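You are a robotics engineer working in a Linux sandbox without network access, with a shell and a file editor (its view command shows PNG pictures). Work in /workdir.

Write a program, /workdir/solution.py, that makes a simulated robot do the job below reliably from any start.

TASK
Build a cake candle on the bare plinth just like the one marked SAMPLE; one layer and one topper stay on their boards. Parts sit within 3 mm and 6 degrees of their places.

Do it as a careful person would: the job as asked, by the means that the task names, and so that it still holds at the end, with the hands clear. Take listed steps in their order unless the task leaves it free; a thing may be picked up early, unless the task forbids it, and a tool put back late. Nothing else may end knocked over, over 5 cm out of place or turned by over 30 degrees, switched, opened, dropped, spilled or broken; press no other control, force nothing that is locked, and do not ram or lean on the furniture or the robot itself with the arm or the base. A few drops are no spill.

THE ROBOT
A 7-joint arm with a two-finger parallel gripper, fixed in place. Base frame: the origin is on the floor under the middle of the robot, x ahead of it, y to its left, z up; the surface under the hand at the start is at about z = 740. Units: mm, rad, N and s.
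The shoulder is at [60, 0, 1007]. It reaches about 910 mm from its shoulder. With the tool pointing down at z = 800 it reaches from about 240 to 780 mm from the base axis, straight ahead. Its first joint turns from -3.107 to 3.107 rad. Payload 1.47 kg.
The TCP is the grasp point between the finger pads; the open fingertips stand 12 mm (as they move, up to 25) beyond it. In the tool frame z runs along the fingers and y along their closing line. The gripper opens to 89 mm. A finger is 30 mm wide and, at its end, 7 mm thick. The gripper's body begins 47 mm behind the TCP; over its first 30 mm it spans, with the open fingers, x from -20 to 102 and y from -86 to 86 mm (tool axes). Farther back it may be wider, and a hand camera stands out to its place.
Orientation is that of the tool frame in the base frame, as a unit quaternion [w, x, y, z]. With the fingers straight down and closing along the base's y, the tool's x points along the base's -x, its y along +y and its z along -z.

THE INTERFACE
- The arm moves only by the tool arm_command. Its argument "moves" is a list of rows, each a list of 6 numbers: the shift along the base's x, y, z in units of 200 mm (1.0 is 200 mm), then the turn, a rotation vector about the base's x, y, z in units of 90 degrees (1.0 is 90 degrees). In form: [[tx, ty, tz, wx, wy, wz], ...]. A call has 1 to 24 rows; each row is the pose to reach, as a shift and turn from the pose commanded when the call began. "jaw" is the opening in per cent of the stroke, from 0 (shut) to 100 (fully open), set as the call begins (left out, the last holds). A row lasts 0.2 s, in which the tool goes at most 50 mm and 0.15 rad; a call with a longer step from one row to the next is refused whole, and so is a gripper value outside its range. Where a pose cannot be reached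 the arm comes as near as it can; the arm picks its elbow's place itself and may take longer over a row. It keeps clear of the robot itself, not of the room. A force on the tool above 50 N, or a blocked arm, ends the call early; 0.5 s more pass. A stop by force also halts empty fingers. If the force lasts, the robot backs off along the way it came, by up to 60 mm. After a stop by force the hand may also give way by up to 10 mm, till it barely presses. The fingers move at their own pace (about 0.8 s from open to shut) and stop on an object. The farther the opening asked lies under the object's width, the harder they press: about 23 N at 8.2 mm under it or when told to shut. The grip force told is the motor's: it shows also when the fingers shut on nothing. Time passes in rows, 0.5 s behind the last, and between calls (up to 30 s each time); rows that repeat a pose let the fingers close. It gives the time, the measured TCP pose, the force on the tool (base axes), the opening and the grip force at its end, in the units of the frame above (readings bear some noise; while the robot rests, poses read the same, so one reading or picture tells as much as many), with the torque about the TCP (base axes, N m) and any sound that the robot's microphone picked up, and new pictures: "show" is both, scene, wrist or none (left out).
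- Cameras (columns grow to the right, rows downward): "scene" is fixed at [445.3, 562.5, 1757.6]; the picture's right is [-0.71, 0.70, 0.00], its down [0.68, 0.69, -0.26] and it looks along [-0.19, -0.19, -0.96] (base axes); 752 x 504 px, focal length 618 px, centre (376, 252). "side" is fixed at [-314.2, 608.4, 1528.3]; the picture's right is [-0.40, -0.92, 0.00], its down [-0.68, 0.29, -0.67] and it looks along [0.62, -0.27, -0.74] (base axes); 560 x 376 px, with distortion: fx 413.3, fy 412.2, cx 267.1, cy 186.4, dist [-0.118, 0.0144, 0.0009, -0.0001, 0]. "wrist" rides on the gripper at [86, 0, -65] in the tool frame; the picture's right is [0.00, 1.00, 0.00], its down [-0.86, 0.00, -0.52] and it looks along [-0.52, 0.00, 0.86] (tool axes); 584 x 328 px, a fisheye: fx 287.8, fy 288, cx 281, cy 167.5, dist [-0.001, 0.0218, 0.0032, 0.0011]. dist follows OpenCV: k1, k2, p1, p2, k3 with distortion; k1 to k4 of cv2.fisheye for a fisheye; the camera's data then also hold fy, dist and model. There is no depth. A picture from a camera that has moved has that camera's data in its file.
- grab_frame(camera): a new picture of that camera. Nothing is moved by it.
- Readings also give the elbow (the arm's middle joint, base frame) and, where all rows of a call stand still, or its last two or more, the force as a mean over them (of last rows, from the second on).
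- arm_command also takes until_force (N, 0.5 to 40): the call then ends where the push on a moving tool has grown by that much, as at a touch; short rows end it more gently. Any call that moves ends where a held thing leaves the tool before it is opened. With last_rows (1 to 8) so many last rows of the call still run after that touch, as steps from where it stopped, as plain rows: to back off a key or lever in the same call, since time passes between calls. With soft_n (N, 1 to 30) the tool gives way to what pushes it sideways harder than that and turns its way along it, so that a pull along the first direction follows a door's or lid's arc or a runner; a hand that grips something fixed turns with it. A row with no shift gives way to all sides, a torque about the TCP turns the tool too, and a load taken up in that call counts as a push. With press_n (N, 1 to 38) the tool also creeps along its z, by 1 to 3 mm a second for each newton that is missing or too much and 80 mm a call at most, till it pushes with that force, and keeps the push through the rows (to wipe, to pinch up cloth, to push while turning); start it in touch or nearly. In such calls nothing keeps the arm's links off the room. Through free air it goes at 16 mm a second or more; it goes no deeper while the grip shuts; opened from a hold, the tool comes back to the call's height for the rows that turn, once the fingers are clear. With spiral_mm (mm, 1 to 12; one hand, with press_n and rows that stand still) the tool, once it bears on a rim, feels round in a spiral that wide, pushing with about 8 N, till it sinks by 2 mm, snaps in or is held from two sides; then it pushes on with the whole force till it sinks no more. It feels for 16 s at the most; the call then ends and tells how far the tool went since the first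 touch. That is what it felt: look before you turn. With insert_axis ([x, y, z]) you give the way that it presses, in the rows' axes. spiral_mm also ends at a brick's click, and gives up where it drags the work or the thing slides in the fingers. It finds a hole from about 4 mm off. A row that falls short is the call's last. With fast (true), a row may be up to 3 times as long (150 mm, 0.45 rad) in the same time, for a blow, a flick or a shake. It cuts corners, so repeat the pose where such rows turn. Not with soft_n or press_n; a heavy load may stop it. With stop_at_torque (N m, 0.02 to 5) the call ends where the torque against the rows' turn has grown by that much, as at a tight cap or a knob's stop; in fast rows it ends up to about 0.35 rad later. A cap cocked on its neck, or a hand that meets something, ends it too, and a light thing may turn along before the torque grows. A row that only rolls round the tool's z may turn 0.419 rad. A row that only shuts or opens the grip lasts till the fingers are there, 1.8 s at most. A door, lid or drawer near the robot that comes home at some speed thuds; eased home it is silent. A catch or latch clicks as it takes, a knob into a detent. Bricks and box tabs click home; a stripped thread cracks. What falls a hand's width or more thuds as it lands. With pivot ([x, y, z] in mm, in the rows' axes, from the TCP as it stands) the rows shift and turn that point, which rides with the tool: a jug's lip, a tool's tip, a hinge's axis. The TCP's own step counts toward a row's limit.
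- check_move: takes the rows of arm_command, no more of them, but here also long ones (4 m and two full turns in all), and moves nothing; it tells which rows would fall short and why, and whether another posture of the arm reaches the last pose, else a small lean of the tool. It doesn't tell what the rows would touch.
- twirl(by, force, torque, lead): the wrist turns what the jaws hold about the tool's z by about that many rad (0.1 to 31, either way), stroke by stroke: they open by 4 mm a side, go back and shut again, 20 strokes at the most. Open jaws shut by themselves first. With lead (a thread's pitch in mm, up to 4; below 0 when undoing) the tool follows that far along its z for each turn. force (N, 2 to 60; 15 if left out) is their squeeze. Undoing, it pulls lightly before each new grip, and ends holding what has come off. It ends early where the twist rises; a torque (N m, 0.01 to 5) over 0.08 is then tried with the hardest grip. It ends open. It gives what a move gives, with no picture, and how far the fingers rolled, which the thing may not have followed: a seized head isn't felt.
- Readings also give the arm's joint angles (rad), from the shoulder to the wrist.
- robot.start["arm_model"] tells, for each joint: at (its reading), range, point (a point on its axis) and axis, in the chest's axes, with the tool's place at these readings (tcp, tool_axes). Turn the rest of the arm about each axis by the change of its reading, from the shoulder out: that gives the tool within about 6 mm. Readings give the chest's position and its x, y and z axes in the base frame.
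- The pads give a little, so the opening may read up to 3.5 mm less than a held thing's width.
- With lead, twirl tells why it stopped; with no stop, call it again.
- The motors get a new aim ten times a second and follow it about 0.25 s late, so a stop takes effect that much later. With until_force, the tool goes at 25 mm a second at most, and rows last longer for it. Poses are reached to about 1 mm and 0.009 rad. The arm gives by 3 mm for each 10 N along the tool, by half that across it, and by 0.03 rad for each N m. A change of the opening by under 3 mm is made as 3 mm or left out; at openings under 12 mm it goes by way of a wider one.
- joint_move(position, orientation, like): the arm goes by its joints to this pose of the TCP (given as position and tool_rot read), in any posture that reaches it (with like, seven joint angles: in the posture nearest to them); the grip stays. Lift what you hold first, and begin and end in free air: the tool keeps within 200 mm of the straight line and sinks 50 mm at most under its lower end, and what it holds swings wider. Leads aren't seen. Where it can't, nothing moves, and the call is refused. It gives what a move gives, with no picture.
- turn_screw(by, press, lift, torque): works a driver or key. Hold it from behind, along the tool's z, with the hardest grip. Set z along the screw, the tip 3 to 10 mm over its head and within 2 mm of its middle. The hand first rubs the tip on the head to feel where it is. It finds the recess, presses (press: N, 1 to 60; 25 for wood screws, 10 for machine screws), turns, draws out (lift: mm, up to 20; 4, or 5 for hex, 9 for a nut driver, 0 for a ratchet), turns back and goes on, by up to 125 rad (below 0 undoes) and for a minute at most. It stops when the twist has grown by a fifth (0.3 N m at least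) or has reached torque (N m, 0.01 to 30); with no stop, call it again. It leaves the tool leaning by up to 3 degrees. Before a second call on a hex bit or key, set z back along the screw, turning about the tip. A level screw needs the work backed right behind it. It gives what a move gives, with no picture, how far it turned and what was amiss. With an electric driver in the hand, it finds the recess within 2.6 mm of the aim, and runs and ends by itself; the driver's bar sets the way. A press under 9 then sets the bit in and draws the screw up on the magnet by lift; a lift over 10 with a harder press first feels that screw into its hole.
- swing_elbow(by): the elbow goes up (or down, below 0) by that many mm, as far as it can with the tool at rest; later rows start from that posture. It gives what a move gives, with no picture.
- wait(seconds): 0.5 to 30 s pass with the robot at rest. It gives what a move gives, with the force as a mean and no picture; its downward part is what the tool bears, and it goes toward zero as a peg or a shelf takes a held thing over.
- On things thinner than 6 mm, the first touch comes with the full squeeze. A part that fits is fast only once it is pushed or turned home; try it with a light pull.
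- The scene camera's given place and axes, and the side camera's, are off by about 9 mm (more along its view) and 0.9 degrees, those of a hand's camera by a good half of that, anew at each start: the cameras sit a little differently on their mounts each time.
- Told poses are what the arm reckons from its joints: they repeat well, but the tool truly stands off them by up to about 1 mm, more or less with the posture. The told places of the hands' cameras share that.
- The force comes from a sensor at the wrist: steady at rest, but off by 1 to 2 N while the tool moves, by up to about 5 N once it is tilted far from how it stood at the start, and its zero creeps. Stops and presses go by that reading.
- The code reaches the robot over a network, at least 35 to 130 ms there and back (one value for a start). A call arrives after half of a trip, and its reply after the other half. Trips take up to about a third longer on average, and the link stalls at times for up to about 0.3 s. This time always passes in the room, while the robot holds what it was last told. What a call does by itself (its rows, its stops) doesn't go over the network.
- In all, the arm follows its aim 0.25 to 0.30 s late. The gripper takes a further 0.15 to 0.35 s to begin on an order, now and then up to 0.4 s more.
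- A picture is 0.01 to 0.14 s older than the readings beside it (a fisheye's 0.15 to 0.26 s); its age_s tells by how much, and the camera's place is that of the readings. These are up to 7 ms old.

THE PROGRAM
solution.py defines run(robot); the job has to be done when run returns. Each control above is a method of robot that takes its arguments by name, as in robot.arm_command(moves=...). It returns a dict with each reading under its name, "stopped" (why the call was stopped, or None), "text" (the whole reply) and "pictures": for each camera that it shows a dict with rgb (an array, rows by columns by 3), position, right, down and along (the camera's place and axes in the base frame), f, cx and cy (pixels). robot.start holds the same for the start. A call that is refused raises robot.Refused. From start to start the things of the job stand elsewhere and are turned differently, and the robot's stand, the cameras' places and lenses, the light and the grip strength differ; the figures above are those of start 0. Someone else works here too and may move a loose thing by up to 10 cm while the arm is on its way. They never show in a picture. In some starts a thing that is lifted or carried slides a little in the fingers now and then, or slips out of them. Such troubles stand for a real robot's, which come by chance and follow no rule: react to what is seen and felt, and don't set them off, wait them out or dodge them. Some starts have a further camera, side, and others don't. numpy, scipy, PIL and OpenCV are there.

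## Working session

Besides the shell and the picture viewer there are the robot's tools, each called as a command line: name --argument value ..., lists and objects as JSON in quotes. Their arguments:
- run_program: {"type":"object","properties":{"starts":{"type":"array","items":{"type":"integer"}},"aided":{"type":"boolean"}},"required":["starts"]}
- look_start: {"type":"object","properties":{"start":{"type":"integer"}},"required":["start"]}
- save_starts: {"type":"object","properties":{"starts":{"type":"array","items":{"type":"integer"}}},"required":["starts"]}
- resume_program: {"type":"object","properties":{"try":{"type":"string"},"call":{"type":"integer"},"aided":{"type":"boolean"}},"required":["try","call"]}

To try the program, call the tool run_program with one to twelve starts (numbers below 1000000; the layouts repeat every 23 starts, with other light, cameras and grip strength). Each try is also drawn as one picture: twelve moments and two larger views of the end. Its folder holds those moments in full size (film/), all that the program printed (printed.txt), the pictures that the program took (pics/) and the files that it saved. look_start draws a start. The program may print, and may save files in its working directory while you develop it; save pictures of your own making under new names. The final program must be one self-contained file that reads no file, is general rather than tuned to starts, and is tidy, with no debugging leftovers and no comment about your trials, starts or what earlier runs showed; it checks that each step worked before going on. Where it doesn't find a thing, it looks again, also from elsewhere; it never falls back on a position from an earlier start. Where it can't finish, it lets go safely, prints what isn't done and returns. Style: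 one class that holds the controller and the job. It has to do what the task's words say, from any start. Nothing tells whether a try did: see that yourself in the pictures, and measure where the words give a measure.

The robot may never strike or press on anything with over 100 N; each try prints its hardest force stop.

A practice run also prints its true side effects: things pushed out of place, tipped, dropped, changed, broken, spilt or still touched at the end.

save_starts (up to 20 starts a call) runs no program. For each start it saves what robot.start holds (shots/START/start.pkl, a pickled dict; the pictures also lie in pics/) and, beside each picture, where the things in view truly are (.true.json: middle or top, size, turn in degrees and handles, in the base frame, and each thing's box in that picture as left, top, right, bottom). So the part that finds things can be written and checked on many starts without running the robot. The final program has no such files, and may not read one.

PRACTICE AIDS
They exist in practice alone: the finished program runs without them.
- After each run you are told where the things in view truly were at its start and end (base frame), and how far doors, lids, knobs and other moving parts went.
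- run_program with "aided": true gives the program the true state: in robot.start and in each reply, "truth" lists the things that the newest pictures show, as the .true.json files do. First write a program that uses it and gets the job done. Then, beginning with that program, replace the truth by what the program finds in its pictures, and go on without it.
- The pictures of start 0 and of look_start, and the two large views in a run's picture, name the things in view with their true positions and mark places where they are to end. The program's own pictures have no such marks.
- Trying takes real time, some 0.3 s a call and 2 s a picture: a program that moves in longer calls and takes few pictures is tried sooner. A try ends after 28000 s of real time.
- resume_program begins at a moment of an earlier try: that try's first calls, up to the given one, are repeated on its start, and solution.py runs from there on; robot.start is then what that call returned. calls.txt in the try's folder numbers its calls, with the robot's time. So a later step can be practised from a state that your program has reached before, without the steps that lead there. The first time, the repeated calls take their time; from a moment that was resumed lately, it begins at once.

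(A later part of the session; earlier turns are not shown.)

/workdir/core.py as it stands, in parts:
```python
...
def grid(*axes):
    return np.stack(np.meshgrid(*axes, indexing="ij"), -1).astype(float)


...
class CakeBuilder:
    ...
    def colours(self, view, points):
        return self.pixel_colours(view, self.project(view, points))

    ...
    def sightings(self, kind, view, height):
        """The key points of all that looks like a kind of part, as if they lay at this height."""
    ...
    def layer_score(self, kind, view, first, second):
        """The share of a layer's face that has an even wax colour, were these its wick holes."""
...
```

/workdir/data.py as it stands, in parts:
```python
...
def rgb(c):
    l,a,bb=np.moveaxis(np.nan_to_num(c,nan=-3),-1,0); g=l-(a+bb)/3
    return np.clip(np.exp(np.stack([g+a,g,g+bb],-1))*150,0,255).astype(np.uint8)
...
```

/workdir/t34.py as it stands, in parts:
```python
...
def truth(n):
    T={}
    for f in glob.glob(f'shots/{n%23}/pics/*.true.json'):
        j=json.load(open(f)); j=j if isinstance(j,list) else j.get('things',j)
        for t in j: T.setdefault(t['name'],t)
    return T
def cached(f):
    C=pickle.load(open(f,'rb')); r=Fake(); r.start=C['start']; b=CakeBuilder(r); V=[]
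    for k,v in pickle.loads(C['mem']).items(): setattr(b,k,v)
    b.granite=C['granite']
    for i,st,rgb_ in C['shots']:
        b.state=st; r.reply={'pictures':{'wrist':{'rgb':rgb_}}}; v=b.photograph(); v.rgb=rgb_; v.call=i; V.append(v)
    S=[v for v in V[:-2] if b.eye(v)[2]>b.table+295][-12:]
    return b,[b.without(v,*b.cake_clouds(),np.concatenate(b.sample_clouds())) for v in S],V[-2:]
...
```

```bash
cd /workdir && cat src/s5.py src/s6.py
```

```text
    # ---------------------------------------------------------------- the scene

    def find_boards(self, points, colours):
        """The poses of the two wooden boards in a map, at the middle of their undersides."""
        wood, boards = likeness(colours, "wood") > 0.4, []
        for _ in range(2):
            score, top = self.find_slab(points, wood, BOARD, 14)
            if score > 0.45:
                boards.append(shift(*top[:2, 3], self.table) @ turn(z=heading(top)))
            wood &= (np.abs(apply(np.linalg.inv(top), points)) > BOARD / 2 + 10).any(-1)
        return boards

    @staticmethod
    def find_bare_table(points, colours):
        """A search tree of the places in a map that have nothing but table round them."""
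        plain = (np.linalg.norm(colours[..., 1:], axis=-1) < 0.06) & (colours[..., 0] > -0.6)
        room = ndimage.distance_transform_edt(ndimage.median_filter(plain, 5)) * MAP_STEP
        return spatial.cKDTree(points[room > 20][:, :2])

    def find_sample(self, views):
        """The top face's pose and the pegged toppers of a finished cake, or None."""
        height = self.table + PLINTH[2] + LAYER_COUNT * LAYER[2]
        seen = [(kind, points[0]) for view in views for kind in PEGGED
                for points in self.sightings(kind, view, height + 11)[:3]]
        length, best = np.ptp(PEG_HOLES), (7, None)
        for (first_kind, first), (last_kind, last) in itertools.combinations(seen, 2):
            x, y, _ = last - first
            for kind, middle in seen if abs(np.hypot(x, y) - length) < best[0] else ():
                error = np.hypot(np.hypot(x, y) - length, np.linalg.norm(middle - (first + last) / 2))
                if error < best[0] and len({kind, first_kind, last_kind}) == 3:
                    top = shift(*middle[:2], height) @ turn(z=np.arctan2(y, x))
                    best = error, (top, [kind, first_kind, last_kind])
        return best[1]

    def read_stripes(self, view, top):
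        """The kinds of a cake's layers from the bottom up, read off its side; None if unclear."""
        side = np.sign(apply(np.linalg.inv(top), self.eye(view))[1]) * LAYER[1] / 2
        levels = (np.arange(LAYER_COUNT) + 0.5 - LAYER_COUNT) * LAYER[2]
        known, readings = np.array([COLOURS[kind][1:] for kind in LAYERS]), []
        for lift in range(-5, 6):
            face = grid(np.linspace(-45, 45, 19), [side], levels + lift)[:, 0]
            tints = np.median(np.nan_to_num(self.colours(view, apply(top, face))), 0)[:, None, 1:]
            errors = np.linalg.norm(tints - known, axis=-1)
            rows, columns = optimize.linear_sum_assignment(errors ** 2)
            readings.append((errors[rows, columns].mean(), [LAYERS[index] for index in columns]))
        error, kinds = min(readings)
        self.dbg = round(error, 3)
        return kinds if error < 0.15 else None

    def find_parts(self, kind, views):
        """The loose parts of one kind on and around the boards, with their rough poses."""
        clouds = [apply(board, slab(BOARD)) for board in self.boards] + self.cake_clouds()
        area = outline(np.concatenate(clouds))
        height = self.table + BOARD[2] + key_points(kind)[0, 2]
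        seen = [(np.linalg.norm(points.mean(0) - self.eye(view)), points) for view in views
                for points in self.sightings(kind, view, height)[:1 if kind in LAYERS else 4]
                if distance_to(area, points) < 130]
        groups = []
        for _, points in sorted(seen, key=lambda sighting: sighting[0]):
            near = [group for group in groups if np.linalg.norm((group[0] - points).mean(0)) < 22]
            if near:
                near[0].append(points)
            else:
                groups.append([points])
        self.dbg2 += [(kind, [len(g) for g in groups])]
        parts = []
        for points, *_ in sorted(groups, key=len, reverse=True):
            x, y, _ = points[-1] - points[0]
            frame = shift(*points.mean(0) - key_points(kind).mean(0)) @ turn(z=np.arctan2(y, x))
            parts.append(Record(kind=kind, pose=frame, dropped=False))
        return parts

    def track_plinth(self, views):
        """Finds the plinth again by the pattern of its granite; tells whether that worked."""
        def search(top, slack, yaws, step):
            pattern = cv2.resize(self.granite, None, fx=0.5 / step, fy=0.5 / step,
                                 interpolation=cv2.INTER_AREA)
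            size, best = (np.array(pattern.shape) - 1) * step + 2 * slack, (0, None)
            for view, yaw in itertools.product(views, np.radians(yaws)):
                seen = np.clip(self.texture(view, top @ turn(z=yaw), size, step), -0.25, 0.25)
                score = cv2.matchTemplate(seen, pattern, cv2.TM_CCORR) / np.sum(pattern ** 2)
                if score.max() > best[0] and peak(score) is not None:
                    best = score.max(), top @ turn(z=yaw) @ shift(*peak(score) * step - slack)
            return best

        for slack, yaws in ((12, np.arange(-3, 3.1, 1.5)), (130, np.arange(-45, 45.1, 1.5))):
            _, top = search(self.plinth, slack, yaws, 1.0)
            score, top = search(top, 3, np.arange(-1, 1.1, 0.25), 0.5) if top is not None else (0, top)
            self.dbg = round(score, 3), slack
            if score > 0.1:
                self.plinth = top
                return True
        return False

    def cake_clouds(self, wicks=True):
        """Convex clouds of points for the plinth, its wicks and the parts on it."""
        wick = slab(np.array([3, 3, WICK_LENGTH]))
        clouds = [slab(PLINTH, PLINTH[2])] + [wick + (along, 0, 0) for along in WICKS if wicks]
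        clouds += [apply(step.seats[0], shape(step.kind)) for step in self.steps if step.done]
        return [apply(self.plinth, cloud) for cloud in clouds]

    def sample_clouds(self):
        cake = slab(LAYER * (1, 1, LAYER_COUNT) + (4, 4, 0))
        toppers = slab(np.array([LAYER[0], 28, WICK_LENGTH]))
        return [apply(self.sample, cloud) for cloud in (slab(PLINTH, PLINTH[2]), cake, toppers)]

    def relief(self, margin, ignored, wicks=True):
        """A function that gives the height of what stands within a margin of points' places."""
        clouds = self.cake_clouds(wicks) + self.sample_clouds()
        clouds += [apply(board, slab(BOARD)) for board in self.boards]
        clouds += [apply(part.pose, shape(part.kind)) for part in self.parts
                   if not any(part is other for other in ignored)]
        heights, corner = np.full((2800, 2800), self.table, np.float32), self.shoulder[:2] - 1400
        for cloud in sorted(clouds, key=lambda cloud: cloud[:, 2].max()):
            rim = (outline(cloud) - corner + circle(12)[:, :2] * margin).reshape(-1, 2)
            cv2.fillConvexPoly(heights, np.int32(outline(rim).round()), cloud[:, 2].max())
        return lambda points: heights[tuple(np.int32(points[..., :2] - corner + 0.5).T[::-1])].T

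    # ---------------------------------------------------------------- looking around

    def survey(self, wide):
        """Views straight down over the area that the room's fixed camera watches."""
        scene = self.robot.start["pictures"]["scene"]
        along = np.array(scene["along"])
        middle = self.bearing(scene["position"] + along * (self.table - scene["position"][2]) / along[2])
        radii, bearings = SURVEYS[wide]
        views = []
        for row, radius in enumerate(radii):
            for bearing in middle + np.array(bearings[::(-1) ** row]):
                spot = np.r_[self.shoulder[:2], self.table] + radius * direction(bearing)
                views.append(self.without(self.look(spot + 310 * UP, [spot])))
        return views

    def study_plinth(self, survey):
        """Locates the bare plinth and calibrates the camera on it; tells whether that worked."""
        score, top = self.find_plinth(survey)
        if score < 0.35:
            return False
        centre, views = top[:3, 3], []
        for swing, back, aside, height in PLINTH_VIEWS:
            bearing = self.bearing(centre) + swing
            eye = centre + apply(turn(z=bearing), (back, aside, height))
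            views.append(self.look(eye, [centre], bearing))
        top = self.calibrate(views + survey, top)
        self.plinth = None if top is None else self.find_wicks(views, top)
        if self.plinth is None:
            return False
        self.table = self.plinth[2, 3] - PLINTH[2]
        patterns = [self.texture(view, self.plinth, PLINTH[:2] - 8, 0.5) for view in views]
        self.granite = np.clip(np.median(patterns, 0), -0.25, 0.25)
        return True

    def study_sample(self):
        """Reads the sample from beside it, and lists the steps that copy it."""
        cake = apply(self.sample, slab(LAYER * (1, 1, LAYER_COUNT + 2)))
        near = -np.sign(self.sample[:3, 1] @ direction(self.bearing(self.sample[:3, 3])))
        for aside in (150 * near, -150 * near, 190 * near, 110 * near):
            view = self.look(apply(self.sample, (0, aside, 230)), cake)
            seen = self.find_sample([view])
            layers = seen and self.read_stripes(view, seen[0])
            if layers:
                break
        else:
            raise Setback("the sample could not be read")
        top, toppers = seen
        way = 1 if top[:3, 0] @ self.plinth[:3, 0] > 0 else -1
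        places = [(kind, 0, level) for level, kind in enumerate(layers)]
        places += [(kind, way * along, LAYER_COUNT) for kind, along in zip(toppers, PEG_HOLES)]
        places += [("swirl", along, LAYER_COUNT) for along in WICKS]
        self.steps = [Record(kind=kind, done=False,
                             seats=[shift(along, 0, level * LAYER[2]) @ spin for spin in spins(kind)])
                      for kind, along, level in places]
        print("The sample, from the bottom up:", ", ".join(layers + toppers))

    def take_stock(self, wanted=None):
        """Finds where everything stands; looks again from elsewhere while something is missing."""
        views = []
        for wide in (False, True):
            views += self.survey(wide)
            if self.granite is None:
                self.table_colour = np.nanmedian(
                    [view.image[20:170:4, 100:-100:4] for view in views[3:]], (0, 1, 2))
            if not (self.study_plinth(views) if self.granite is None else self.track_plinth(views)):
                missing = "the plinth"
                continue
            others = [self.without(view, *self.cake_clouds()) for view in views]
            chart = self.mosaic(views, self.table + BOARD[2] / 2)
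            boards, sample = self.find_boards(*chart), self.find_sample(others)
            if len(boards) < 2 or sample is None:
                missing = "the sample" if sample is None else "a board"
                continue
            self.boards, self.bare = boards, self.find_bare_table(*chart)
            self.sample = sample[0] @ shift(z=-LAYER_COUNT * LAYER[2])
            self.list_parts([self.without(view, np.concatenate(self.sample_clouds()))
                             for view in others])
            if wide or wanted is None or any(part.kind == wanted for part in self.parts):
                return
        raise Setback(f"{missing} was not found")

    def list_parts(self, views):
        """Renews the list of loose parts; those that the views don't show stay as last known."""
        known, self.parts = self.parts, []
        for kind in LAYERS + PEGGED + ("swirl",):
            count = len(WICKS) if kind == "swirl" else 1
            count -= sum(step.done and step.kind == kind for step in self.steps)
            found = self.find_parts(kind, views)
            found += [part for part in known if part.kind == kind
                      and all(gap(part.pose, other.pose) > 22 for other in found)]
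            self.parts += found[:count]

    def inspect(self, part):
        """Measures a part from above its supposed place; tells whether it is there."""
        kind, keys = part.kind, apply(part.pose, key_points(part.kind))
        middle = keys.mean(0)
        for angle in self.bearing(middle) + self.setbacks + np.array([np.pi / 2, 0]):
            views = [self.look(middle + side * direction(angle) + 215 * UP, keys)
                     for side in (-70, 70)]
            if gap(part.pose, self.plinth) < 100 and not self.track_plinth(views):
                raise Setback("the plinth is no longer where it was")
            twins = [apply(self.plinth @ step.seats[0], shape(kind) * 1.2)
                     for step in self.steps if step.done and step.kind == kind]
            views = [self.without(view, np.concatenate(self.sample_clouds()), *twins)
                     for view in views]
            for rise in (0, 35, 65, -35):
                fits = self.measure(part, views, keys + rise * UP)
                if fits:
                    part.pose = max(fits, key=lambda fit: fit[1] - gap(fit[0], part.pose) / 300)[0]
                    part.dropped = False
                    self.settle(part)
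                    return True
        self.forget(part)
        return False

    def measure(self, part, views, keys):
        """The good fits of a part in two views, near to where its key points are supposed."""
        kind, middle, fits = part.kind, keys.mean(0), []
        seen = [self.sightings(kind, view, middle[2])[:2 if kind in LAYERS else 4] for view in views]
        for pair in [(keys, keys), *itertools.product(*seen)]:
            centres = np.mean(pair, 1)
            if (np.linalg.norm(self.triangulate(views, centres) - middle) < 140
                    and np.linalg.norm(np.diff(centres, axis=0)) < 70):
                fits.append(self.measure_layer(kind, views, pair) if kind in LAYERS else
                            self.measure_topper(kind, views, pair, part.pose))
                self.note("measured", kind, round(fits[-1][1], 2), self.dbg, fits[-1][0][:3, 3].round(1))
        return [(frame, quality) for frame, quality in fits if quality > 0.55]

    def forget(self, part):
        self.parts = [other for other in self.parts if other is not part]

    def settle(self, part):
        """Corrects a part's measured height to that of the surface that it evidently rests on."""
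        points = apply(part.pose, shape(part.kind))
        ground = self.relief(0, [part], wicks=False)(points).max()
        levels = [points[:, 2].min()] + [part.pose[2, 3]] * bool(tilt(part.pose) < 0.01)
        error = min(np.subtract(levels, ground), key=abs)
        if abs(error) < 4.5:
            part.pose = shift(z=-error) @ part.pose

    def still_there(self, part):
        """Checks from close by that a part has not been moved since it was measured."""
        view = self.without(self.photograph())
        level = np.c_[part.pose[:2, :3], np.zeros((2, 3))]
        frame, quality = self.fit(part.kind, [view], part.pose, level)
        self.note("close", part.kind, round(quality, 2), (frame - part.pose)[:3, 3].round(1))
        return quality > 0.35 and gap(frame, part.pose) < 4
```

```bash
cd /workdir && cat src/s7.py src/s8.py
```

```text
    # ---------------------------------------------------------------- planning

    def headroom(self, ignored):
        """A function that tells how far a tool pose must rise to clear all but these parts."""
        reliefs = self.relief(1.5, ignored), self.relief(5, ignored)

        def lift(tool, openings, allowed=0.0):
            needed = 0.0
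            for points, relief, spare in zip(hand_points(*openings), reliefs, (1.4, 4)):
                points = apply(tool, points)
                needed = max(needed, (relief(points) - points[:, 2]).max() + spare)
                if needed > allowed:
                    return None
            return needed
        return lift

    def holds(self, part, lift, rough=False, risk=np.inf):
        """The ways to take a part up, the safest first; rough ones heed only where a topper is."""
        kind, frame = part.kind, part.pose
        if rough:
            cloud = apply(frame, shape(kind))
            foot = *np.mean(outline(cloud), (0, 1)), cloud[:, 2].min()
            kind, frame = "lump", pose(self.plinth[:3, :3], foot)
        frames, outward = frame @ spins(kind), hand_axes(self.bearing(frame[:3, 3]), 0)
        ways = [way[1:] for way in grips(kind) if way[0] < risk]
        for play, (width, grasp) in itertools.product((PICK_PLAY, RELEASE_PLAY), ways):
            tools = [tool for tool in frames @ grasp if tool[2, 2] < -0.7 and abs(tool[2, 1]) < 0.6]
            tools.sort(key=lambda tool: turn_between(tool, outward) + 9 * abs(tool[2, 1])
                       + 9 * abs(tool[:3, 1] @ part.pose[:3, 2]))
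            for tool in tools:
                above = backed_off(tool, APPROACH)
                if (lift(tool, (width, width + play)) is not None
                        and all(self.solve(way) is not None for way in (above, tool))):
                    yield Record(part=part, width=width, play=play, rough=rough, taken=tool,
                                 above=above, grasp=np.linalg.inv(part.pose) @ tool)
                    break

    def placing(self, hold, sites, start, lift):
        """The tool pose that leaves the part at one of the sites, and how far it then sinks."""
        kind, on_cake = hold.part.kind, gap(sites[0], self.plinth) < 85
        if kind in LAYERS:
            slide = 24 if on_cake else 3
        else:
            slide = 3 if on_cake and kind in PEGGED else 15
        goals = [goal for goal in sites @ hold.grasp if goal[2, 2] < 0.1 and abs(goal[2, 1]) < 0.6]
        goals.sort(key=lambda goal: turn_between(goal, start) + gap(goal, start) / 200)
        for goal in goals:
            rise = lift(goal, (hold.width, hold.width + RELEASE_PLAY), slide)
            if rise is not None:
                goal = shift(z=rise) @ goal
                if all(self.solve(way) is not None for way in (goal, self.raised(goal, hold))):
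                    return goal, rise
        return None

    def plan(self, part, sites, rough):
        """A hold by which the part can be both taken and left at one of the sites; or None."""
        lift = self.headroom([part])
        holds = self.holds(part, lift, rough) if sites else ()
        return next((hold for hold in holds if self.placing(hold, sites, hold.taken, lift)), None)

    def free_sites(self, part, attitudes):
        """Poses in which the part, in such an attitude and any heading, would rest in the open."""
        ground, around, *wider = (self.relief(margin, [part]) for margin in (0, 22, 60, 110, 160))
        spots = [apply(board, grid(range(-60, 61, 20), range(-120, 121, 20), [0]).reshape(-1, 3))
                 for board in self.boards]
        spots = np.r_[np.concatenate(spots)[:, :2], np.unique((self.bare.data / 20).round() * 20, axis=0)]
        radii = np.linalg.norm(spots - self.shoulder[:2], axis=1)
        spots = spots[(380 < radii) & (radii < 660) & (around(spots) < ground(spots) + 1)
                      & (ground(spots) < self.table + BOARD[2] + 1)]
        costs = np.linalg.norm(spots - part.pose[:2, 3], axis=1)
        costs += 200 * sum(relief(spots) > ground(spots) + 1 for relief in wider)
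        points, sites = shape(part.kind), []
        for spot in spots[costs.argsort()]:
            level, outward = ground(spot), direction(self.bearing(spot))
            for attitude, angle in itertools.product(attitudes, np.radians(range(0, 360, 30))):
                site = shift(*spot, level - apply(attitude, points)[:, 2].min()) @ turn(z=angle) @ attitude
                cloud = apply(site, points[::7] * 1.2)
                facing = part.kind in LAYERS or abs(site[2, 2]) > 0.7 or (
                    site[:3, 2] @ outward > -0.2 and wider[0](apply(site, 100 * UP)) < level + 15)
                known = level > self.table + 1 or self.bare.query(cloud[:, :2])[0].max() < 10
                if facing and known and around(cloud).max() - 1 < level < ground(cloud).min() + 1:
                    sites.append(site)
            if len(sites) > 50:
                break
        return sites

    def way_out(self, part, movable):
        """The shortest free shift after which a layer could be gripped; or None."""
        relief, lift = self.relief(2, [part, *movable]), self.headroom([part, *movable])
        points, table = apply(part.pose, shape(part.kind)[::3]), outline(self.bare.data)
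        passable = np.maximum(relief(points), points[:, 2].min() + 3)
        flat = shift(*points.mean(0)[:2]) @ turn(z=heading(part.pose))

        def suits(way):
            ground = relief(apply(shift(*way) @ flat, shape(part.kind)))
            moved = Record(kind=part.kind, pose=shift(*way[:2], ground.max()) @ flat)
            return (np.mean(ground > ground.max() - 1) > 0.8
                    and distance_to(table, [moved.pose[:3, 3]]) < 0
                    and next(self.holds(moved, lift, risk=1.4), None))

        for guide, length, angle in itertools.product(
                (flat, self.plinth, *self.boards), range(15, 180, 10), np.arange(4) * np.pi / 2):
            out = direction(heading(guide) + angle)
            swept = points + np.arange(length, 0, -5)[:, None, None] * out
            if np.all(relief(swept) <= passable) and all(suits(out * (length - s)) for s in (0, 10)):
                return out * length
        return None

    # ---------------------------------------------------------------- handling

    def pick(self, part, sites, rough=False):
        """Takes a part up so that it can be left at one of the sites; False if there is no way."""
        hold = self.plan(part, sites, rough)
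        if hold is None:
            return False
        self.note("pick", part.kind, hold.grasp[:3, 3].round(1), round(np.pi - tilt(hold.grasp), 2), "rough" * rough)
        self.travel(hold.above, hold.width + hold.play)
        if not self.still_there(part):
            raise Setback(f"the {part.kind} part has been moved")
        if self.move(hold.taken, pace=8, until_force=TOUCH) > 3:
            raise Setback(f"something is in the way at the {part.kind} part")
        self.set_opening(0)
        if abs(self.state["gripper_width"] - hold.width) > (22 if rough else 4):
            self.set_opening(hold.width + hold.play)
            raise Setback(f"the {part.kind} part was not gripped properly")
        self.held, hold.reading = hold, self.state["gripper_width"]
        if self.move(hold.above, pace=20, settle=0) > 5:
            raise Setback(f"the {part.kind} part did not come free")
        return True

    def lower(self, goal, slide=0.0, force=TOUCH):
        """Lowers the held part till it touches; tells how far above the goal that was."""
        self.move(goal if slide else shift(z=-2) @ goal, pace=8, until_force=force)
        return self.tool[2, 3] - goal[2, 3]

    def release(self):
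        hold, self.held = self.held, None
        self.set_opening(hold.width + RELEASE_PLAY)
        if abs(self.tool[2, 1]) > 0.1:
            self.move(backed_off(self.tool, 30), pace=15, settle=0)
        self.rise()

    def put_on_cake(self, seats):
        """Threads or plugs the held part into one of these seats, given in the plinth's frame."""
        def placing():
            sites = [self.plinth @ seat for seat in seats]
            found = self.placing(hold, sites, self.tool, self.headroom([hold.part]))
            if found is None:
                raise Setback(f"the {kind} part cannot be brought to its place")
            return found

        hold, kind = self.held, self.held.part.kind
        goal, _ = placing()
        self.watch_plinth(goal)
        goal, slide = placing()
        self.travel(self.raised(goal))
        short = self.lower(goal, slide)
        self.note("lowered", kind, round(short, 1), round(slide, 1))
        if short > (2 if kind in PEGGED else 12):
            short = self.lower(goal, slide, 2 * TOUCH)
            self.note("pushed", round(short, 1))
        if kind not in LAYERS and short > (3.5 if kind in PEGGED else 7):
            self.command([self.tool] * 2, press_n=10, spiral_mm=5, insert_axis=[0, 0, -1])
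            short = self.lower(pose(goal[:3, :3], [*self.tool[:2, 3], goal[2, 3]]), slide)
            self.note("spiral", round(short, 1))
        if short > (5.5 if kind in PEGGED else 12):
            raise Setback(f"the {kind} part did not go down to its seat")
        hold.part.pose = goal @ np.linalg.inv(hold.grasp)
        hold.part.pose[2, 3] -= slide
        self.release()

    def watch_plinth(self, goal):
        """Checks the plinth's place from beside the goal, where the held part doesn't hide it."""
        over = self.raised(goal)
        upright = hand_axes(heading(over @ turn(y=-np.pi / 4)), 0) if over[2, 2] > -0.85 else over
        sides = [pose(upright[:3, :3], over[:3, 3] + side * upright[:3, 1]) for side in (-115, 115)]
        sample = outline(self.sample_clouds()[0])
        sides.sort(key=lambda side: gap(side, self.tool) + 150 * (distance_to(sample, [side[:3, 3]]) < 50))
        for beside in sides:
            self.travel(self.within_reach(self.raised(beside)))
            found = self.track_plinth([self.photograph()])
            self.note("plinth", self.dbg, self.plinth[:2, 3].round(1))
            if found:
                return
        raise Setback("the plinth is no longer where it was")

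    def set_aside(self, part):
        """Moves a part into the open, upright or as near to that as can be; False if it can't."""
        choices = [([np.eye(4)], False)]
        if part.kind in LAYERS:
            choices.append(([turn(x=lean) for lean in (-0.97, 0.97)], False))
        else:
            if tilt(part.pose) > 2:
                choices.append((turn(x=np.pi / 2) @ spins(part.kind), False))
            choices.append(([pose(part.pose[:3, :3], (0, 0, 0))], True))
        for attitudes, rough in choices:
            sites = self.free_sites(part, attitudes)
            if self.pick(part, sites, rough):
                break
        else:
            return False
        goal, slide = self.placing(self.held, sites, self.held.taken, self.headroom([part]))
        self.note("aside", part.kind, goal[:3, 3].round(), round(tilt(goal @ np.linalg.inv(self.held.grasp)), 2))
        self.travel(shift(z=20) @ goal)
        if self.lower(goal, slide) > 8:
            raise Setback(f"something is in the way of the {part.kind} part")
        part.pose = shift(z=-slide) @ goal @ np.linalg.inv(self.held.grasp)
        self.release()
        return True

    def needed(self, but):
        kinds = [step.kind for step in self.steps if not step.done]
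        return [part for part in self.parts if part is not but and part.kind in kinds]

    def clear(self, cloud, part):
        """Sets aside another part of the cake that lies in or beside this cloud, if there is one."""
        for other in self.needed(part):
            if distance_to(outline(cloud), apply(other.pose, shape(other.kind))) < 18:
                if self.inspect(other) and not self.set_aside(other):
                    self.make_room(other)
                return True
        return False

    def make_room(self, part):
        """Drags a layer that is hemmed in or too far away to where the fingers can take it."""
        cloud = apply(part.pose, shape(part.kind))
        for movable in ([], self.needed(part)):
            way = self.way_out(part, movable) if part.kind in LAYERS else None
            if way is not None:
                break
        if way is not None and not movable:
            self.drag(part, way)
        elif not self.clear(cloud if way is None else np.r_[cloud, cloud + way], part):
            raise Setback(f"the {part.kind} part cannot be gripped")

    def drag(self, part, way):
        """Draws a layer along with spread fingertips: set behind it, or else pressed on it."""
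        cloud, ahead = apply(part.pose, shape(part.kind)), way / np.linalg.norm(way)
        middle, spread = cloud.mean(0), 20 if abs(ahead @ part.pose[:3, 0]) > 0.7 else 60
        hooks, presses = [], []
        for pitch, side in itertools.product(np.arange(0, 0.75, 0.05), (-1, 1)):
            hand = hand_axes(np.arctan2(*side * ahead[1::-1]), pitch) @ shift(15, 0, -fingertip(spread))
            for behind in range(2, 40, 2):
                corner = middle + ahead * (((cloud - middle) @ ahead).min() - behind)
                hooks.append((behind, shift(*corner[:2], cloud[:, 2].min() + 4) @ hand))
            for back in (15, 5, -5):
                corner = middle - back * side * ahead
                under = np.abs((cloud - corner) @ ahead * side - 15) < 15
                if under.any():
                    presses.append(shift(*corner[:2], cloud[under, 2].max()) @ hand)
        lift, lift_over = self.headroom([]), self.headroom([part])

        def free(touch):
            return (all(lift_over(shift(*way * share) @ touch, (spread,)) is not None
                        for share in np.linspace(0, 1, 5))
                    and all(self.solve(shift(z=rise) @ touch) is not None for rise in (0, APPROACH)))

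        hook = next((tool for _, tool in hooks
                     if lift(shift(*1.5 * ahead) @ tool, (spread,)) is not None and free(tool)), None)
        touch = hook if hook is not None else next(filter(free, presses), None)
        if touch is None:
            raise Setback(f"the {part.kind} part is out of reach")
        self.note("drag", part.kind, way.round(), round(np.pi - tilt(touch), 2), "hook" * (hook is not None), (touch[:3, 3] - middle).round())
        self.travel(shift(z=APPROACH) @ touch, spread)
        if not self.still_there(part):
            raise Setback(f"the {part.kind} part has been moved")
        if self.move(touch, pace=8, until_force=3) > 5:
            raise Setback(f"something is in the way at the {part.kind} part")
        if hook is not None:
            self.move(shift(*way + 4 * ahead) @ touch, pace=8, until_force=TOUCH)
        else:
            strokes = int(np.linalg.norm(way) / 30) + 1
            for stroke in [np.zeros(3)] + [way / strokes] * strokes:
                self.move(shift(*stroke) @ self.tool, pace=1.5, settle=3, press_n=TOUCH,
                          insert_axis=[0, 0, -1])
        part.pose = shift(*(self.tool - touch)[:2, 3]) @ part.pose
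        self.move(shift(*15 * UP - 3 * ahead) @ self.tool, settle=0)

    def let_go(self):
        """Sets what the hand holds down, where it was taken if possible, and lifts the hand."""
        with contextlib.suppress(Setback):
            if self.held:
                self.travel(self.held.above)
        if self.held:
            way = (self.held.taken - self.held.above)[:3, 3]
            self.lower(shift(*way * (self.tool - self.held.taken)[2, 3] / -way[2]) @ self.tool)
            self.held.part.pose = self.tool @ np.linalg.inv(self.held.grasp)
            self.release()
        self.rise()

    # ---------------------------------------------------------------- the job

    def is_seated(self, part, step):
        seat = self.plinth @ step.seats[0]
        x, y, z = apply(np.linalg.inv(seat), part.pose[:3, 3])
        turned = min(turn_between(seat @ spin, part.pose) for spin in spins(part.kind))
        self.note("seat", part.kind, np.round([x, y, z, np.degrees(turned)], 1))
        turned = turned if len(step.seats) == 2 else tilt(part.pose)
        return np.hypot(x, y) < PLACE_ERROR and abs(z) < PLACE_ERROR and turned < TURN_ERROR

    def advance(self, part, step):
        """Brings a part to its seat, or else into a state from which that will be easier."""
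        choices = [step.seats]
        fallen = tilt(part.pose) > 0.6
        if fallen and part.kind in PEGGED:
            taken = [other.seats[0][0, 3] for other in self.steps[LAYER_COUNT:] if other.done]
            choices.append([shift(along, 0, LAYER_COUNT * LAYER[2]) @ spin
                            for along in PEG_HOLES if along not in taken for spin in spins("swirl")])
        for seats in choices:
            if self.pick(part, [self.plinth @ seat for seat in seats]):
                return self.put_on_cake(seats)
        if not self.set_aside(part):
            self.make_room(part)

    def fetch(self, kind):
        """The nearest loose part of a kind, freshly measured."""
        for part in self.parts:
            if part.dropped and part.kind != kind:
                self.inspect(part)
        for place in ("as last seen", "anywhere", "on the cake"):
            if place == "anywhere":
                self.take_stock(kind)
            elif place == "on the cake":
                self.parts.append(Record(kind=kind, pose=shift(z=20) @ self.plinth, dropped=True))
            parts = [part for part in self.parts if part.kind == kind]
            for part in sorted(parts, key=lambda part: gap(part.pose, self.tool)):
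                if self.inspect(part):
                    return part
        raise Setback(f"the {kind} part was not found")

    def work_on(self, step):
        """One round of looking and handling; tells whether the step's part is seen in its seat."""
        part = self.fetch(step.kind)
        if self.is_seated(part, step):
            self.forget(part)
            step.done = True
        elif not self.clear(apply(self.plinth, slab(LAYER)), part):
            self.advance(part, step)
        return step.done

    def prepare(self):
        self.take_stock()
        self.study_sample()
        return True

    def persist(self, task, tries):
        """Repeats a task till it reports success; looks round afresh at every second setback."""
        self.setbacks, stale = 0, False
        for _ in range(tries):
            try:
                self.let_go()
                if stale and self.steps:
                    self.take_stock()
                stale = False
                if task():
                    return True
            except (Setback, self.robot.Refused) as setback:
                print(f"Setback: {setback}.")
                self.setbacks += 1
                stale = self.setbacks % 2 == 0
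        return False

    def build(self):
        if self.persist(self.prepare, 3):
            for step in self.steps:
                if not self.persist(functools.partial(self.work_on, step), TRIES):
                    break
        self.persist(lambda: True, 3)
        left = [step.kind for step in self.steps if not step.done]
        if not self.steps:
            print("Not done: the sample was not read, so nothing was built.")
        elif left:
            print(f"Not done: these parts are not in place: {', '.join(left)}.")
        else:
            print("The cake candle is finished.")

    def note(self, *words):
        pass


def run(robot):
    CakeBuilder(robot).build()
```

```bash
cd /workdir && cat mkcache.py t34.py data.py rec.py dev.py res.py; ls; ls runs | tail -30; ls cache
```

```text
# small per-run cache: the first complete survey, and the views of each inspect
import pickle,glob,os,sys,numpy as np
from core import *
for p in sorted(glob.glob('runs/01[2-7]_*')+glob.glob('runs/0[2-9]*')):
    out=f'cache/{p[5:]}.pkl'
    if os.path.exists(out) or not os.path.exists(p+'/log.pkl'): continue
    L=pickle.load(open(p+'/log.pkl','rb')); shots=[]; st=L[0]['reply']; mem=None
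    for i,e in enumerate(L):
        r=e['reply']
        if 'tool_rot' in r: st=r
        if e['call']=='grab_frame':
            m=pickle.loads(e['mem']) if 'mem' in e else None
            shots.append((i,{k:st[k] for k in('position','tool_rot','gripper_width')},r['pictures']['wrist']['rgb']))
            if m and m['steps']:
                mem=mem or (e['mem'],len(shots)-1)
                if len(shots)>mem[1]+1: break
    if mem:
        s=dict(L[0]['reply']); s['pictures']={k:v for k,v in s['pictures'].items() if k!='side'}
        pickle.dump(dict(start=s,mem=mem[0],first=mem[1],shots=shots[-26:],n=len(shots),granite=L[0].get('granite')),open(out,'wb'))
    del L
from data import *
import json,sys,os,multiprocessing as mp
def truth(n):
    T={}
    for f in glob.glob(f'shots/{n%23}/pics/*.true.json'):
        j=json.load(open(f)); j=j if isinstance(j,list) else j.get('things',j)
        for t in j: T.setdefault(t['name'],t)
    return T
def cached(f):
    C=pickle.load(open(f,'rb')); r=Fake(); r.start=C['start']; b=CakeBuilder(r); V=[]
    for k,v in pickle.loads(C['mem']).items(): setattr(b,k,v)
    b.granite=C['granite']
    for i,st,rgb_ in C['shots']:
        b.state=st; r.reply={'pictures':{'wrist':{'rgb':rgb_}}}; v=b.photograph(); v.rgb=rgb_; v.call=i; V.append(v)
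    S=[v for v in V[:-2] if b.eye(v)[2]>b.table+295][-12:]
    return b,[b.without(v,*b.cake_clouds(),np.concatenate(b.sample_clouds())) for v in S],V[-2:]
def one(f):
    b,S,I=cached(f); T=truth(int(f[:-4].split('start')[1])); out=''; N=[]
    for k in KINDS:
        t=T.get(k+' wax layer')
        if not t: continue
        near=[b.sightings(k,v,b.table+24) for v in S]
        good=sum(len(s)>0 and np.linalg.norm((s[0].mean(0)-t['centre'])[:2])<10 for s in near); bad=sum(len(s)>0 for s in near)-good
        P=b.find_parts(k,S); e=np.linalg.norm((P[0].pose[:3,3]-t['centre'])[:2]) if P else -1
        N.append((k,good,bad))
        if not 0<=e<10: out+=f' {k} {good}/{bad} !!{e:.0f}'
    return f,out,N
KINDS=LAYERS[:5]
if __name__=='__main__':
    if sys.argv[1:]: KINDS=sys.argv[1:]
    with mp.Pool(2) as pool: R=pool.map(one,sorted(glob.glob('cache/*.pkl')),1)
    for f,o,N in R:
        if o: print(f,o)
    for k in KINDS: print(k,'good',np.bincount([n[1] for r in R for n in r[2] if n[0]==k]),'bad',np.bincount([n[2] for r in R for n in r[2] if n[0]==k]))
import pickle,glob,importlib,numpy as np,cv2,time
from core import *
from mont import mont
np.set_printoptions(suppress=True,precision=2,linewidth=170)
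class Fake:
    class Refused(Exception): pass
    def grab_frame(s,camera): return s.reply
def load(run,cls=CakeBuilder):
    L=pickle.load(open(glob.glob(f'runs/{run}/log.pkl')[0],'rb'))
    f=Fake(); f.start=L[0]['reply']; b=cls(f); V=[]; K={}
    for i,e in enumerate(L):
        r=e['reply']
        if 'tool_rot' in r: b.state=r
        for t in r.get('truth',[]):
            n=t['name']
            if n=='cream swirl':
                n=next((k for k in K if k.startswith('sw') and np.linalg.norm(np.subtract(K[k]['centre'],t['centre']))<150),'sw%d'%sum(k.startswith('sw') for k in K))
            K[n]=t
        if e['call']=='grab_frame':
            f.reply=r; v=b.photograph(); v.tag=e['tag']; v.rgb=r['pictures']['wrist']['rgb']; v.truth=dict(K); v.raw=r.get('truth',[]); v.call=i; v.state=b.state; V.append(v)
    return b,V,K
def rgb(c):
    l,a,bb=np.moveaxis(np.nan_to_num(c,nan=-3),-1,0); g=l-(a+bb)/3
    return np.clip(np.exp(np.stack([g+a,g,g+bb],-1))*150,0,255).astype(np.uint8)
def err(P,t,dz=0):
    return np.r_[P[:3,3]+[0,0,dz]-t['centre'],(np.degrees(heading(P))-t['yaw']+90)%180-90]
R9=sorted(p[5:] for p in glob.glob('runs/009_*'))
def prep(run,verbose=False,cls=CakeBuilder):
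    b,V,K=load(run,cls); S=[v for v in V if v.tag=='survey']; t=time.time()
    b.table_colour=np.median(np.concatenate([v.image[40:210:4,100:-100:4].reshape(-1,3) for v in S]),0)
    import os
    if os.path.exists(f'runs/{run}/cal.pkl') and not verbose:
        b.mount,b.plinth=pickle.load(open(f'runs/{run}/cal.pkl','rb')); b.table=b.plinth[2,3]-16; return b,V,K
    sc,P=b.find_plinth(S); m0=b.mount; C=[v for v in V if v.tag=='calib']
    T=b.calibrate(C+S,P); W=b.find_wicks(C,T); d=offset(m0,b.mount)
    if verbose: print(run[-3:],np.round(sc,2),err(P,K['cake plinth'],35).round(),d[0].round(1),np.degrees(d[1]).round(1),np.round(b.dbg,2),err(W,K['cake plinth'],35),round(time.time()-t,1))
    b.plinth=W; b.table=W[2,3]-16; pickle.dump((b.mount,W),open(f'runs/{run}/cal.pkl','wb'))
    return b,V,K
R10=sorted(p[5:] for p in glob.glob('runs/010_*'))
def crop(b,v,c,span=50,res=0.3,axis=None):
    eye=(v.tool@b.mount)[:3,3]; d=(c-eye)/np.linalg.norm(c-eye); u=(v.tool@b.mount)[:3,0]; u=u-d*(u@d); u/=np.linalg.norm(u); w=np.cross(d,u)
    g=grid(np.arange(-span/2,span/2,res),np.arange(-span/2,span/2,res)); return rgb(b.colours(v,c+g[...,:1]*w+g[...,1:]*u))
def dropped(V):
    for i,v in enumerate(V):
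        if v.tag.startswith('drop0:'):
            n=v.tag[6:]; name='cream swirl' if n[:2]=='sw' else n
            if i+2>=len(V) or not V[i+1].tag.startswith('drop:'): continue
            mid=np.mean([(w.tool[:3,3]+40*direction(heading(w.tool))) for w in V[i+1:i+3]],0)
            t=min([t for t in V[i+2].raw if t['name']==name],key=lambda t:np.linalg.norm((t['centre']-mid)[:2]))
            yield name,t,V[i+1:i+3]
def recall(run,call,cls=CakeBuilder,key='mem'):
    """builder with the memory it had at the last picture up to this call, and all views"""
    run=glob.glob('runs/*'+run)[-1][5:]; b,V,K=load(run,cls); L=pickle.load(open(f'runs/{run}/log.pkl','rb'))
    i=max(i for i,e in enumerate(L[:call+1]) if key in e)
    b.bare=L[0].get('bare')
    for k,v in pickle.loads(L[i][key]).items(): setattr(b,k,v)
    b.granite=L[0].get('granite'); b.state=[e['reply'] for e in L[:call+1] if 'tool_rot' in e['reply']][-1]; b.note=print
    return b,{v.call:v for v in V},L

def replay(b,V,first):
    """make look() hand out the logged views from this call on"""
    it=iter([V[c] for c in sorted(V) if c>=first]); b.look=lambda *a,**k: next(it)


import pickle as _pk
class Rec:
    """dev: records every call"""
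    def __init__(s, robot):
        s.r=robot; s.start=robot.start; s.Refused=robot.Refused; s.tag=''; s.log=[dict(call='start',args={},tag='',reply=robot.start)]
    def __getattr__(s, name):
        f=getattr(s.r,name)
        def g(**k):
            try: r=f(**k)
            except s.Refused as e:
                s.log.append(dict(call=name,args=k,tag=s.tag,refused=str(e),reply={})); raise
            s.log.append(dict(call=name,args=k,tag=s.tag,reply=r)); return r
        return g
    def save(s): _pk.dump(s.log,open('log.pkl','wb'))


import traceback as _tb, time as _time
class Dev(CakeBuilder):
    def note(self, *words):
        self.robot.notes.append('%4d %s' % (len(self.robot.log)-1, ' '.join(str(np.round(w,2).tolist()) if isinstance(w,np.ndarray) else str(w) for w in words).replace('np.float64','').replace('np.float32','')))
        self.robot.log[-1].setdefault('after',[]).append(self.robot.notes[-1])
    def photograph(self):
        v=super().photograph()
        self.memo('mem')
        return v
    def memo(self,key):
        self.robot.log[-1][key]=_pk.dumps({k:getattr(self,k) for k in('mount','table','table_colour','plinth','sample','boards','parts','steps','held')})
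        self.robot.log[0]['bare']=self.bare
    def inspect(self,part):
        ok=super().inspect(part); self.memo('mem2'); return ok
def run(robot):
    r=Rec(robot); r.notes=[]; b=Dev(r); t=_time.process_time()
    try: b.build()
    except Exception: print(_tb.format_exc()[-700:])
    finally:
        r.log[0]['granite']=b.granite; r.save(); open('notes.txt','w').write('\n'.join(r.notes)+'\n')
        print('t',b.state['time'],'cpu',round(_time.process_time()-t),'calls',len(r.log))


def recall_into(b, run, call, key='mem'):
    L=_pk.load(open(f'/workdir/runs/{run}/log.pkl','rb'))
    i=max(i for i,e in enumerate(L[:call+1]) if key in e); b.bare=L[0].get('bare')
    for k,v in _pk.loads(L[i][key]).items(): setattr(b,k,v)
    b.granite=L[0].get('granite')
    return L
build.py
cache
cal0.py
cfg.py
cfg_lay.py
cfg_top.py
col1.py
col2.py
core.py
data.py
dev.py
drops.py
dry.py
e1.py
e2.py
e3.py
e4.py
geo.py
lay.py
lg.py
lib0.py
m004.npy
mkcache.py
mont.py
mover.py
nt.sh
pics
rec.py
res.py
runs
sh.py
shots
solution.py
src
src_v1
start0
stress.py
t1.py
t10.py
t11.py
t12.py
t13.py
t14.py
t15.py
t16.py
t2.py
t20.py
t21.py
t22.py
t23.py
t24.py
t25.py
t26.py
t27.py
t28.py
t29.py
t3.py
t30.py
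t31.py
t32.py
t33.py
t34.py
t4.py
t5.py
t6.py
t7.py
t8.py
t9.py
tr.py
v
017_start197
017_start199
017_start200
017_start202
017_start203
017_start206
018_start206
019_start206
020_start211
020_start218
020_start219
020_start221
020_start224
020_start227
021_start211
021_start218
021_start219
021_start227
022_start230
022_start231
022_start232
022_start233
022_start234
022_start241
022_start242
022_start244
022_start247
022_start250
022_start251
022_start252
012_start142.pkl
012_start149.pkl
012_start155.pkl
013_start162.pkl
013_start165.pkl
013_start169.pkl
013_start170.pkl
013_start178.pkl
013_start181.pkl
014_start170.pkl
015_start184.pkl
015_start186.pkl
015_start187.pkl
015_start189.pkl
```

```bash
cd /workdir && sed -i "s/        if e\['call'\]=='grab_frame':/        if e['call']=='grab_frame' and 'wrist' in r.get('pictures',{}):/" mkcache.py && sed -i "s/^    L=pickle.load(open(p+'\/log.pkl','rb')); shots=\[\]; st=L\[0\]\['reply'\]; mem=None/&\n    if 'wrist' not in L[0]['reply'].get('pictures',{}): continue/" mkcache.py && timeout 500 python3 mkcache.py; ls cache | wc -l; timeout 400 python3 t34.py
```

```text
44
```

```bash
cd /workdir && time timeout 550 python3 t34.py brown white 2>&1 | tail -20
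```

```text
cache/014_start170.pkl  brown 0/0 !!-1 white 0/0 !!-1
cache/017_start191.pkl  white 1/3 !!50
cache/022_start232.pkl  white 1/2 !!49
cache/022_start242.pkl  brown 1/2 !!48
brown good [ 1  7 15 17  4] bad [33  8  3]
white good [ 1  5 22 14  2] bad [23 14  5  2]
real	2m51.838s
user	5m22.988s
sys	0m2.519s
```

```bash
cd /workdir && cat > t35.py <<'E'
from t34 import *
import sys
T_=[]
for f,k in (('017_start191','white'),('022_start232','white'),('022_start242','brown')):
    b,S,I=cached(f'cache/{f}.pkl'); t=truth(int(f.split('start')[1]))[k+' wax layer']; c=np.array(t['centre'],float); c[2]=b.table+24
    row=[]
    for v in S:
        s=b.sightings(k,v,c[2])
        if not s: continue
        g=grid(np.arange(-110,110,0.8)+c[0],np.arange(-110,110,0.8)+c[1],[c[2]])[:,:,0]; im=rgb(b.colours(v,g)).copy()
        for j,p in enumerate(s[:3]):
            q=((p[:,:2]-c[:2]+110)/0.8).astype(int)
            cv2.line(im,tuple(map(int,q[0][::-1])),tuple(map(int,q[1][::-1])),[(255,0,0),(0,255,0),(0,0,255)][j],1)
        print(f,k,[(round(b.layer_score(k,v,*p),2),round(np.linalg.norm((p.mean(0)-c)[:2]))) for p in s[:4]])
        row.append(im)
    row=(row+[np.zeros_like(row[0])]*5)[:5]; T_.append(np.hstack(row))
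cv2.imwrite('v/a.png',np.vstack(T_)[...,::-1])
E
python3 t35.py
```

```text
017_start191 white [(np.float64(0.89), 25), (np.float64(0.84), 2)]
017_start191 white [(np.float64(0.81), 50), (np.float64(0.78), 27), (np.float64(0.77), 1)]
017_start191 white [(np.float64(1.0), 1), (np.float64(0.93), 26), (np.float64(0.91), 48), (np.float64(0.82), 26)]
017_start191 white [(np.float64(0.85), 655)]
022_start232 white [(np.float64(0.8), 27)]
022_start232 white [(np.float64(0.82), 49)]
022_start232 white [(np.float64(1.0), 2), (np.float64(0.96), 26), (np.float64(0.81), 26)]
022_start242 brown [(np.float64(0.77), 49)]
022_start242 brown [(np.float64(0.77), 2)]
022_start242 brown [(np.float64(0.77), 48)]
```

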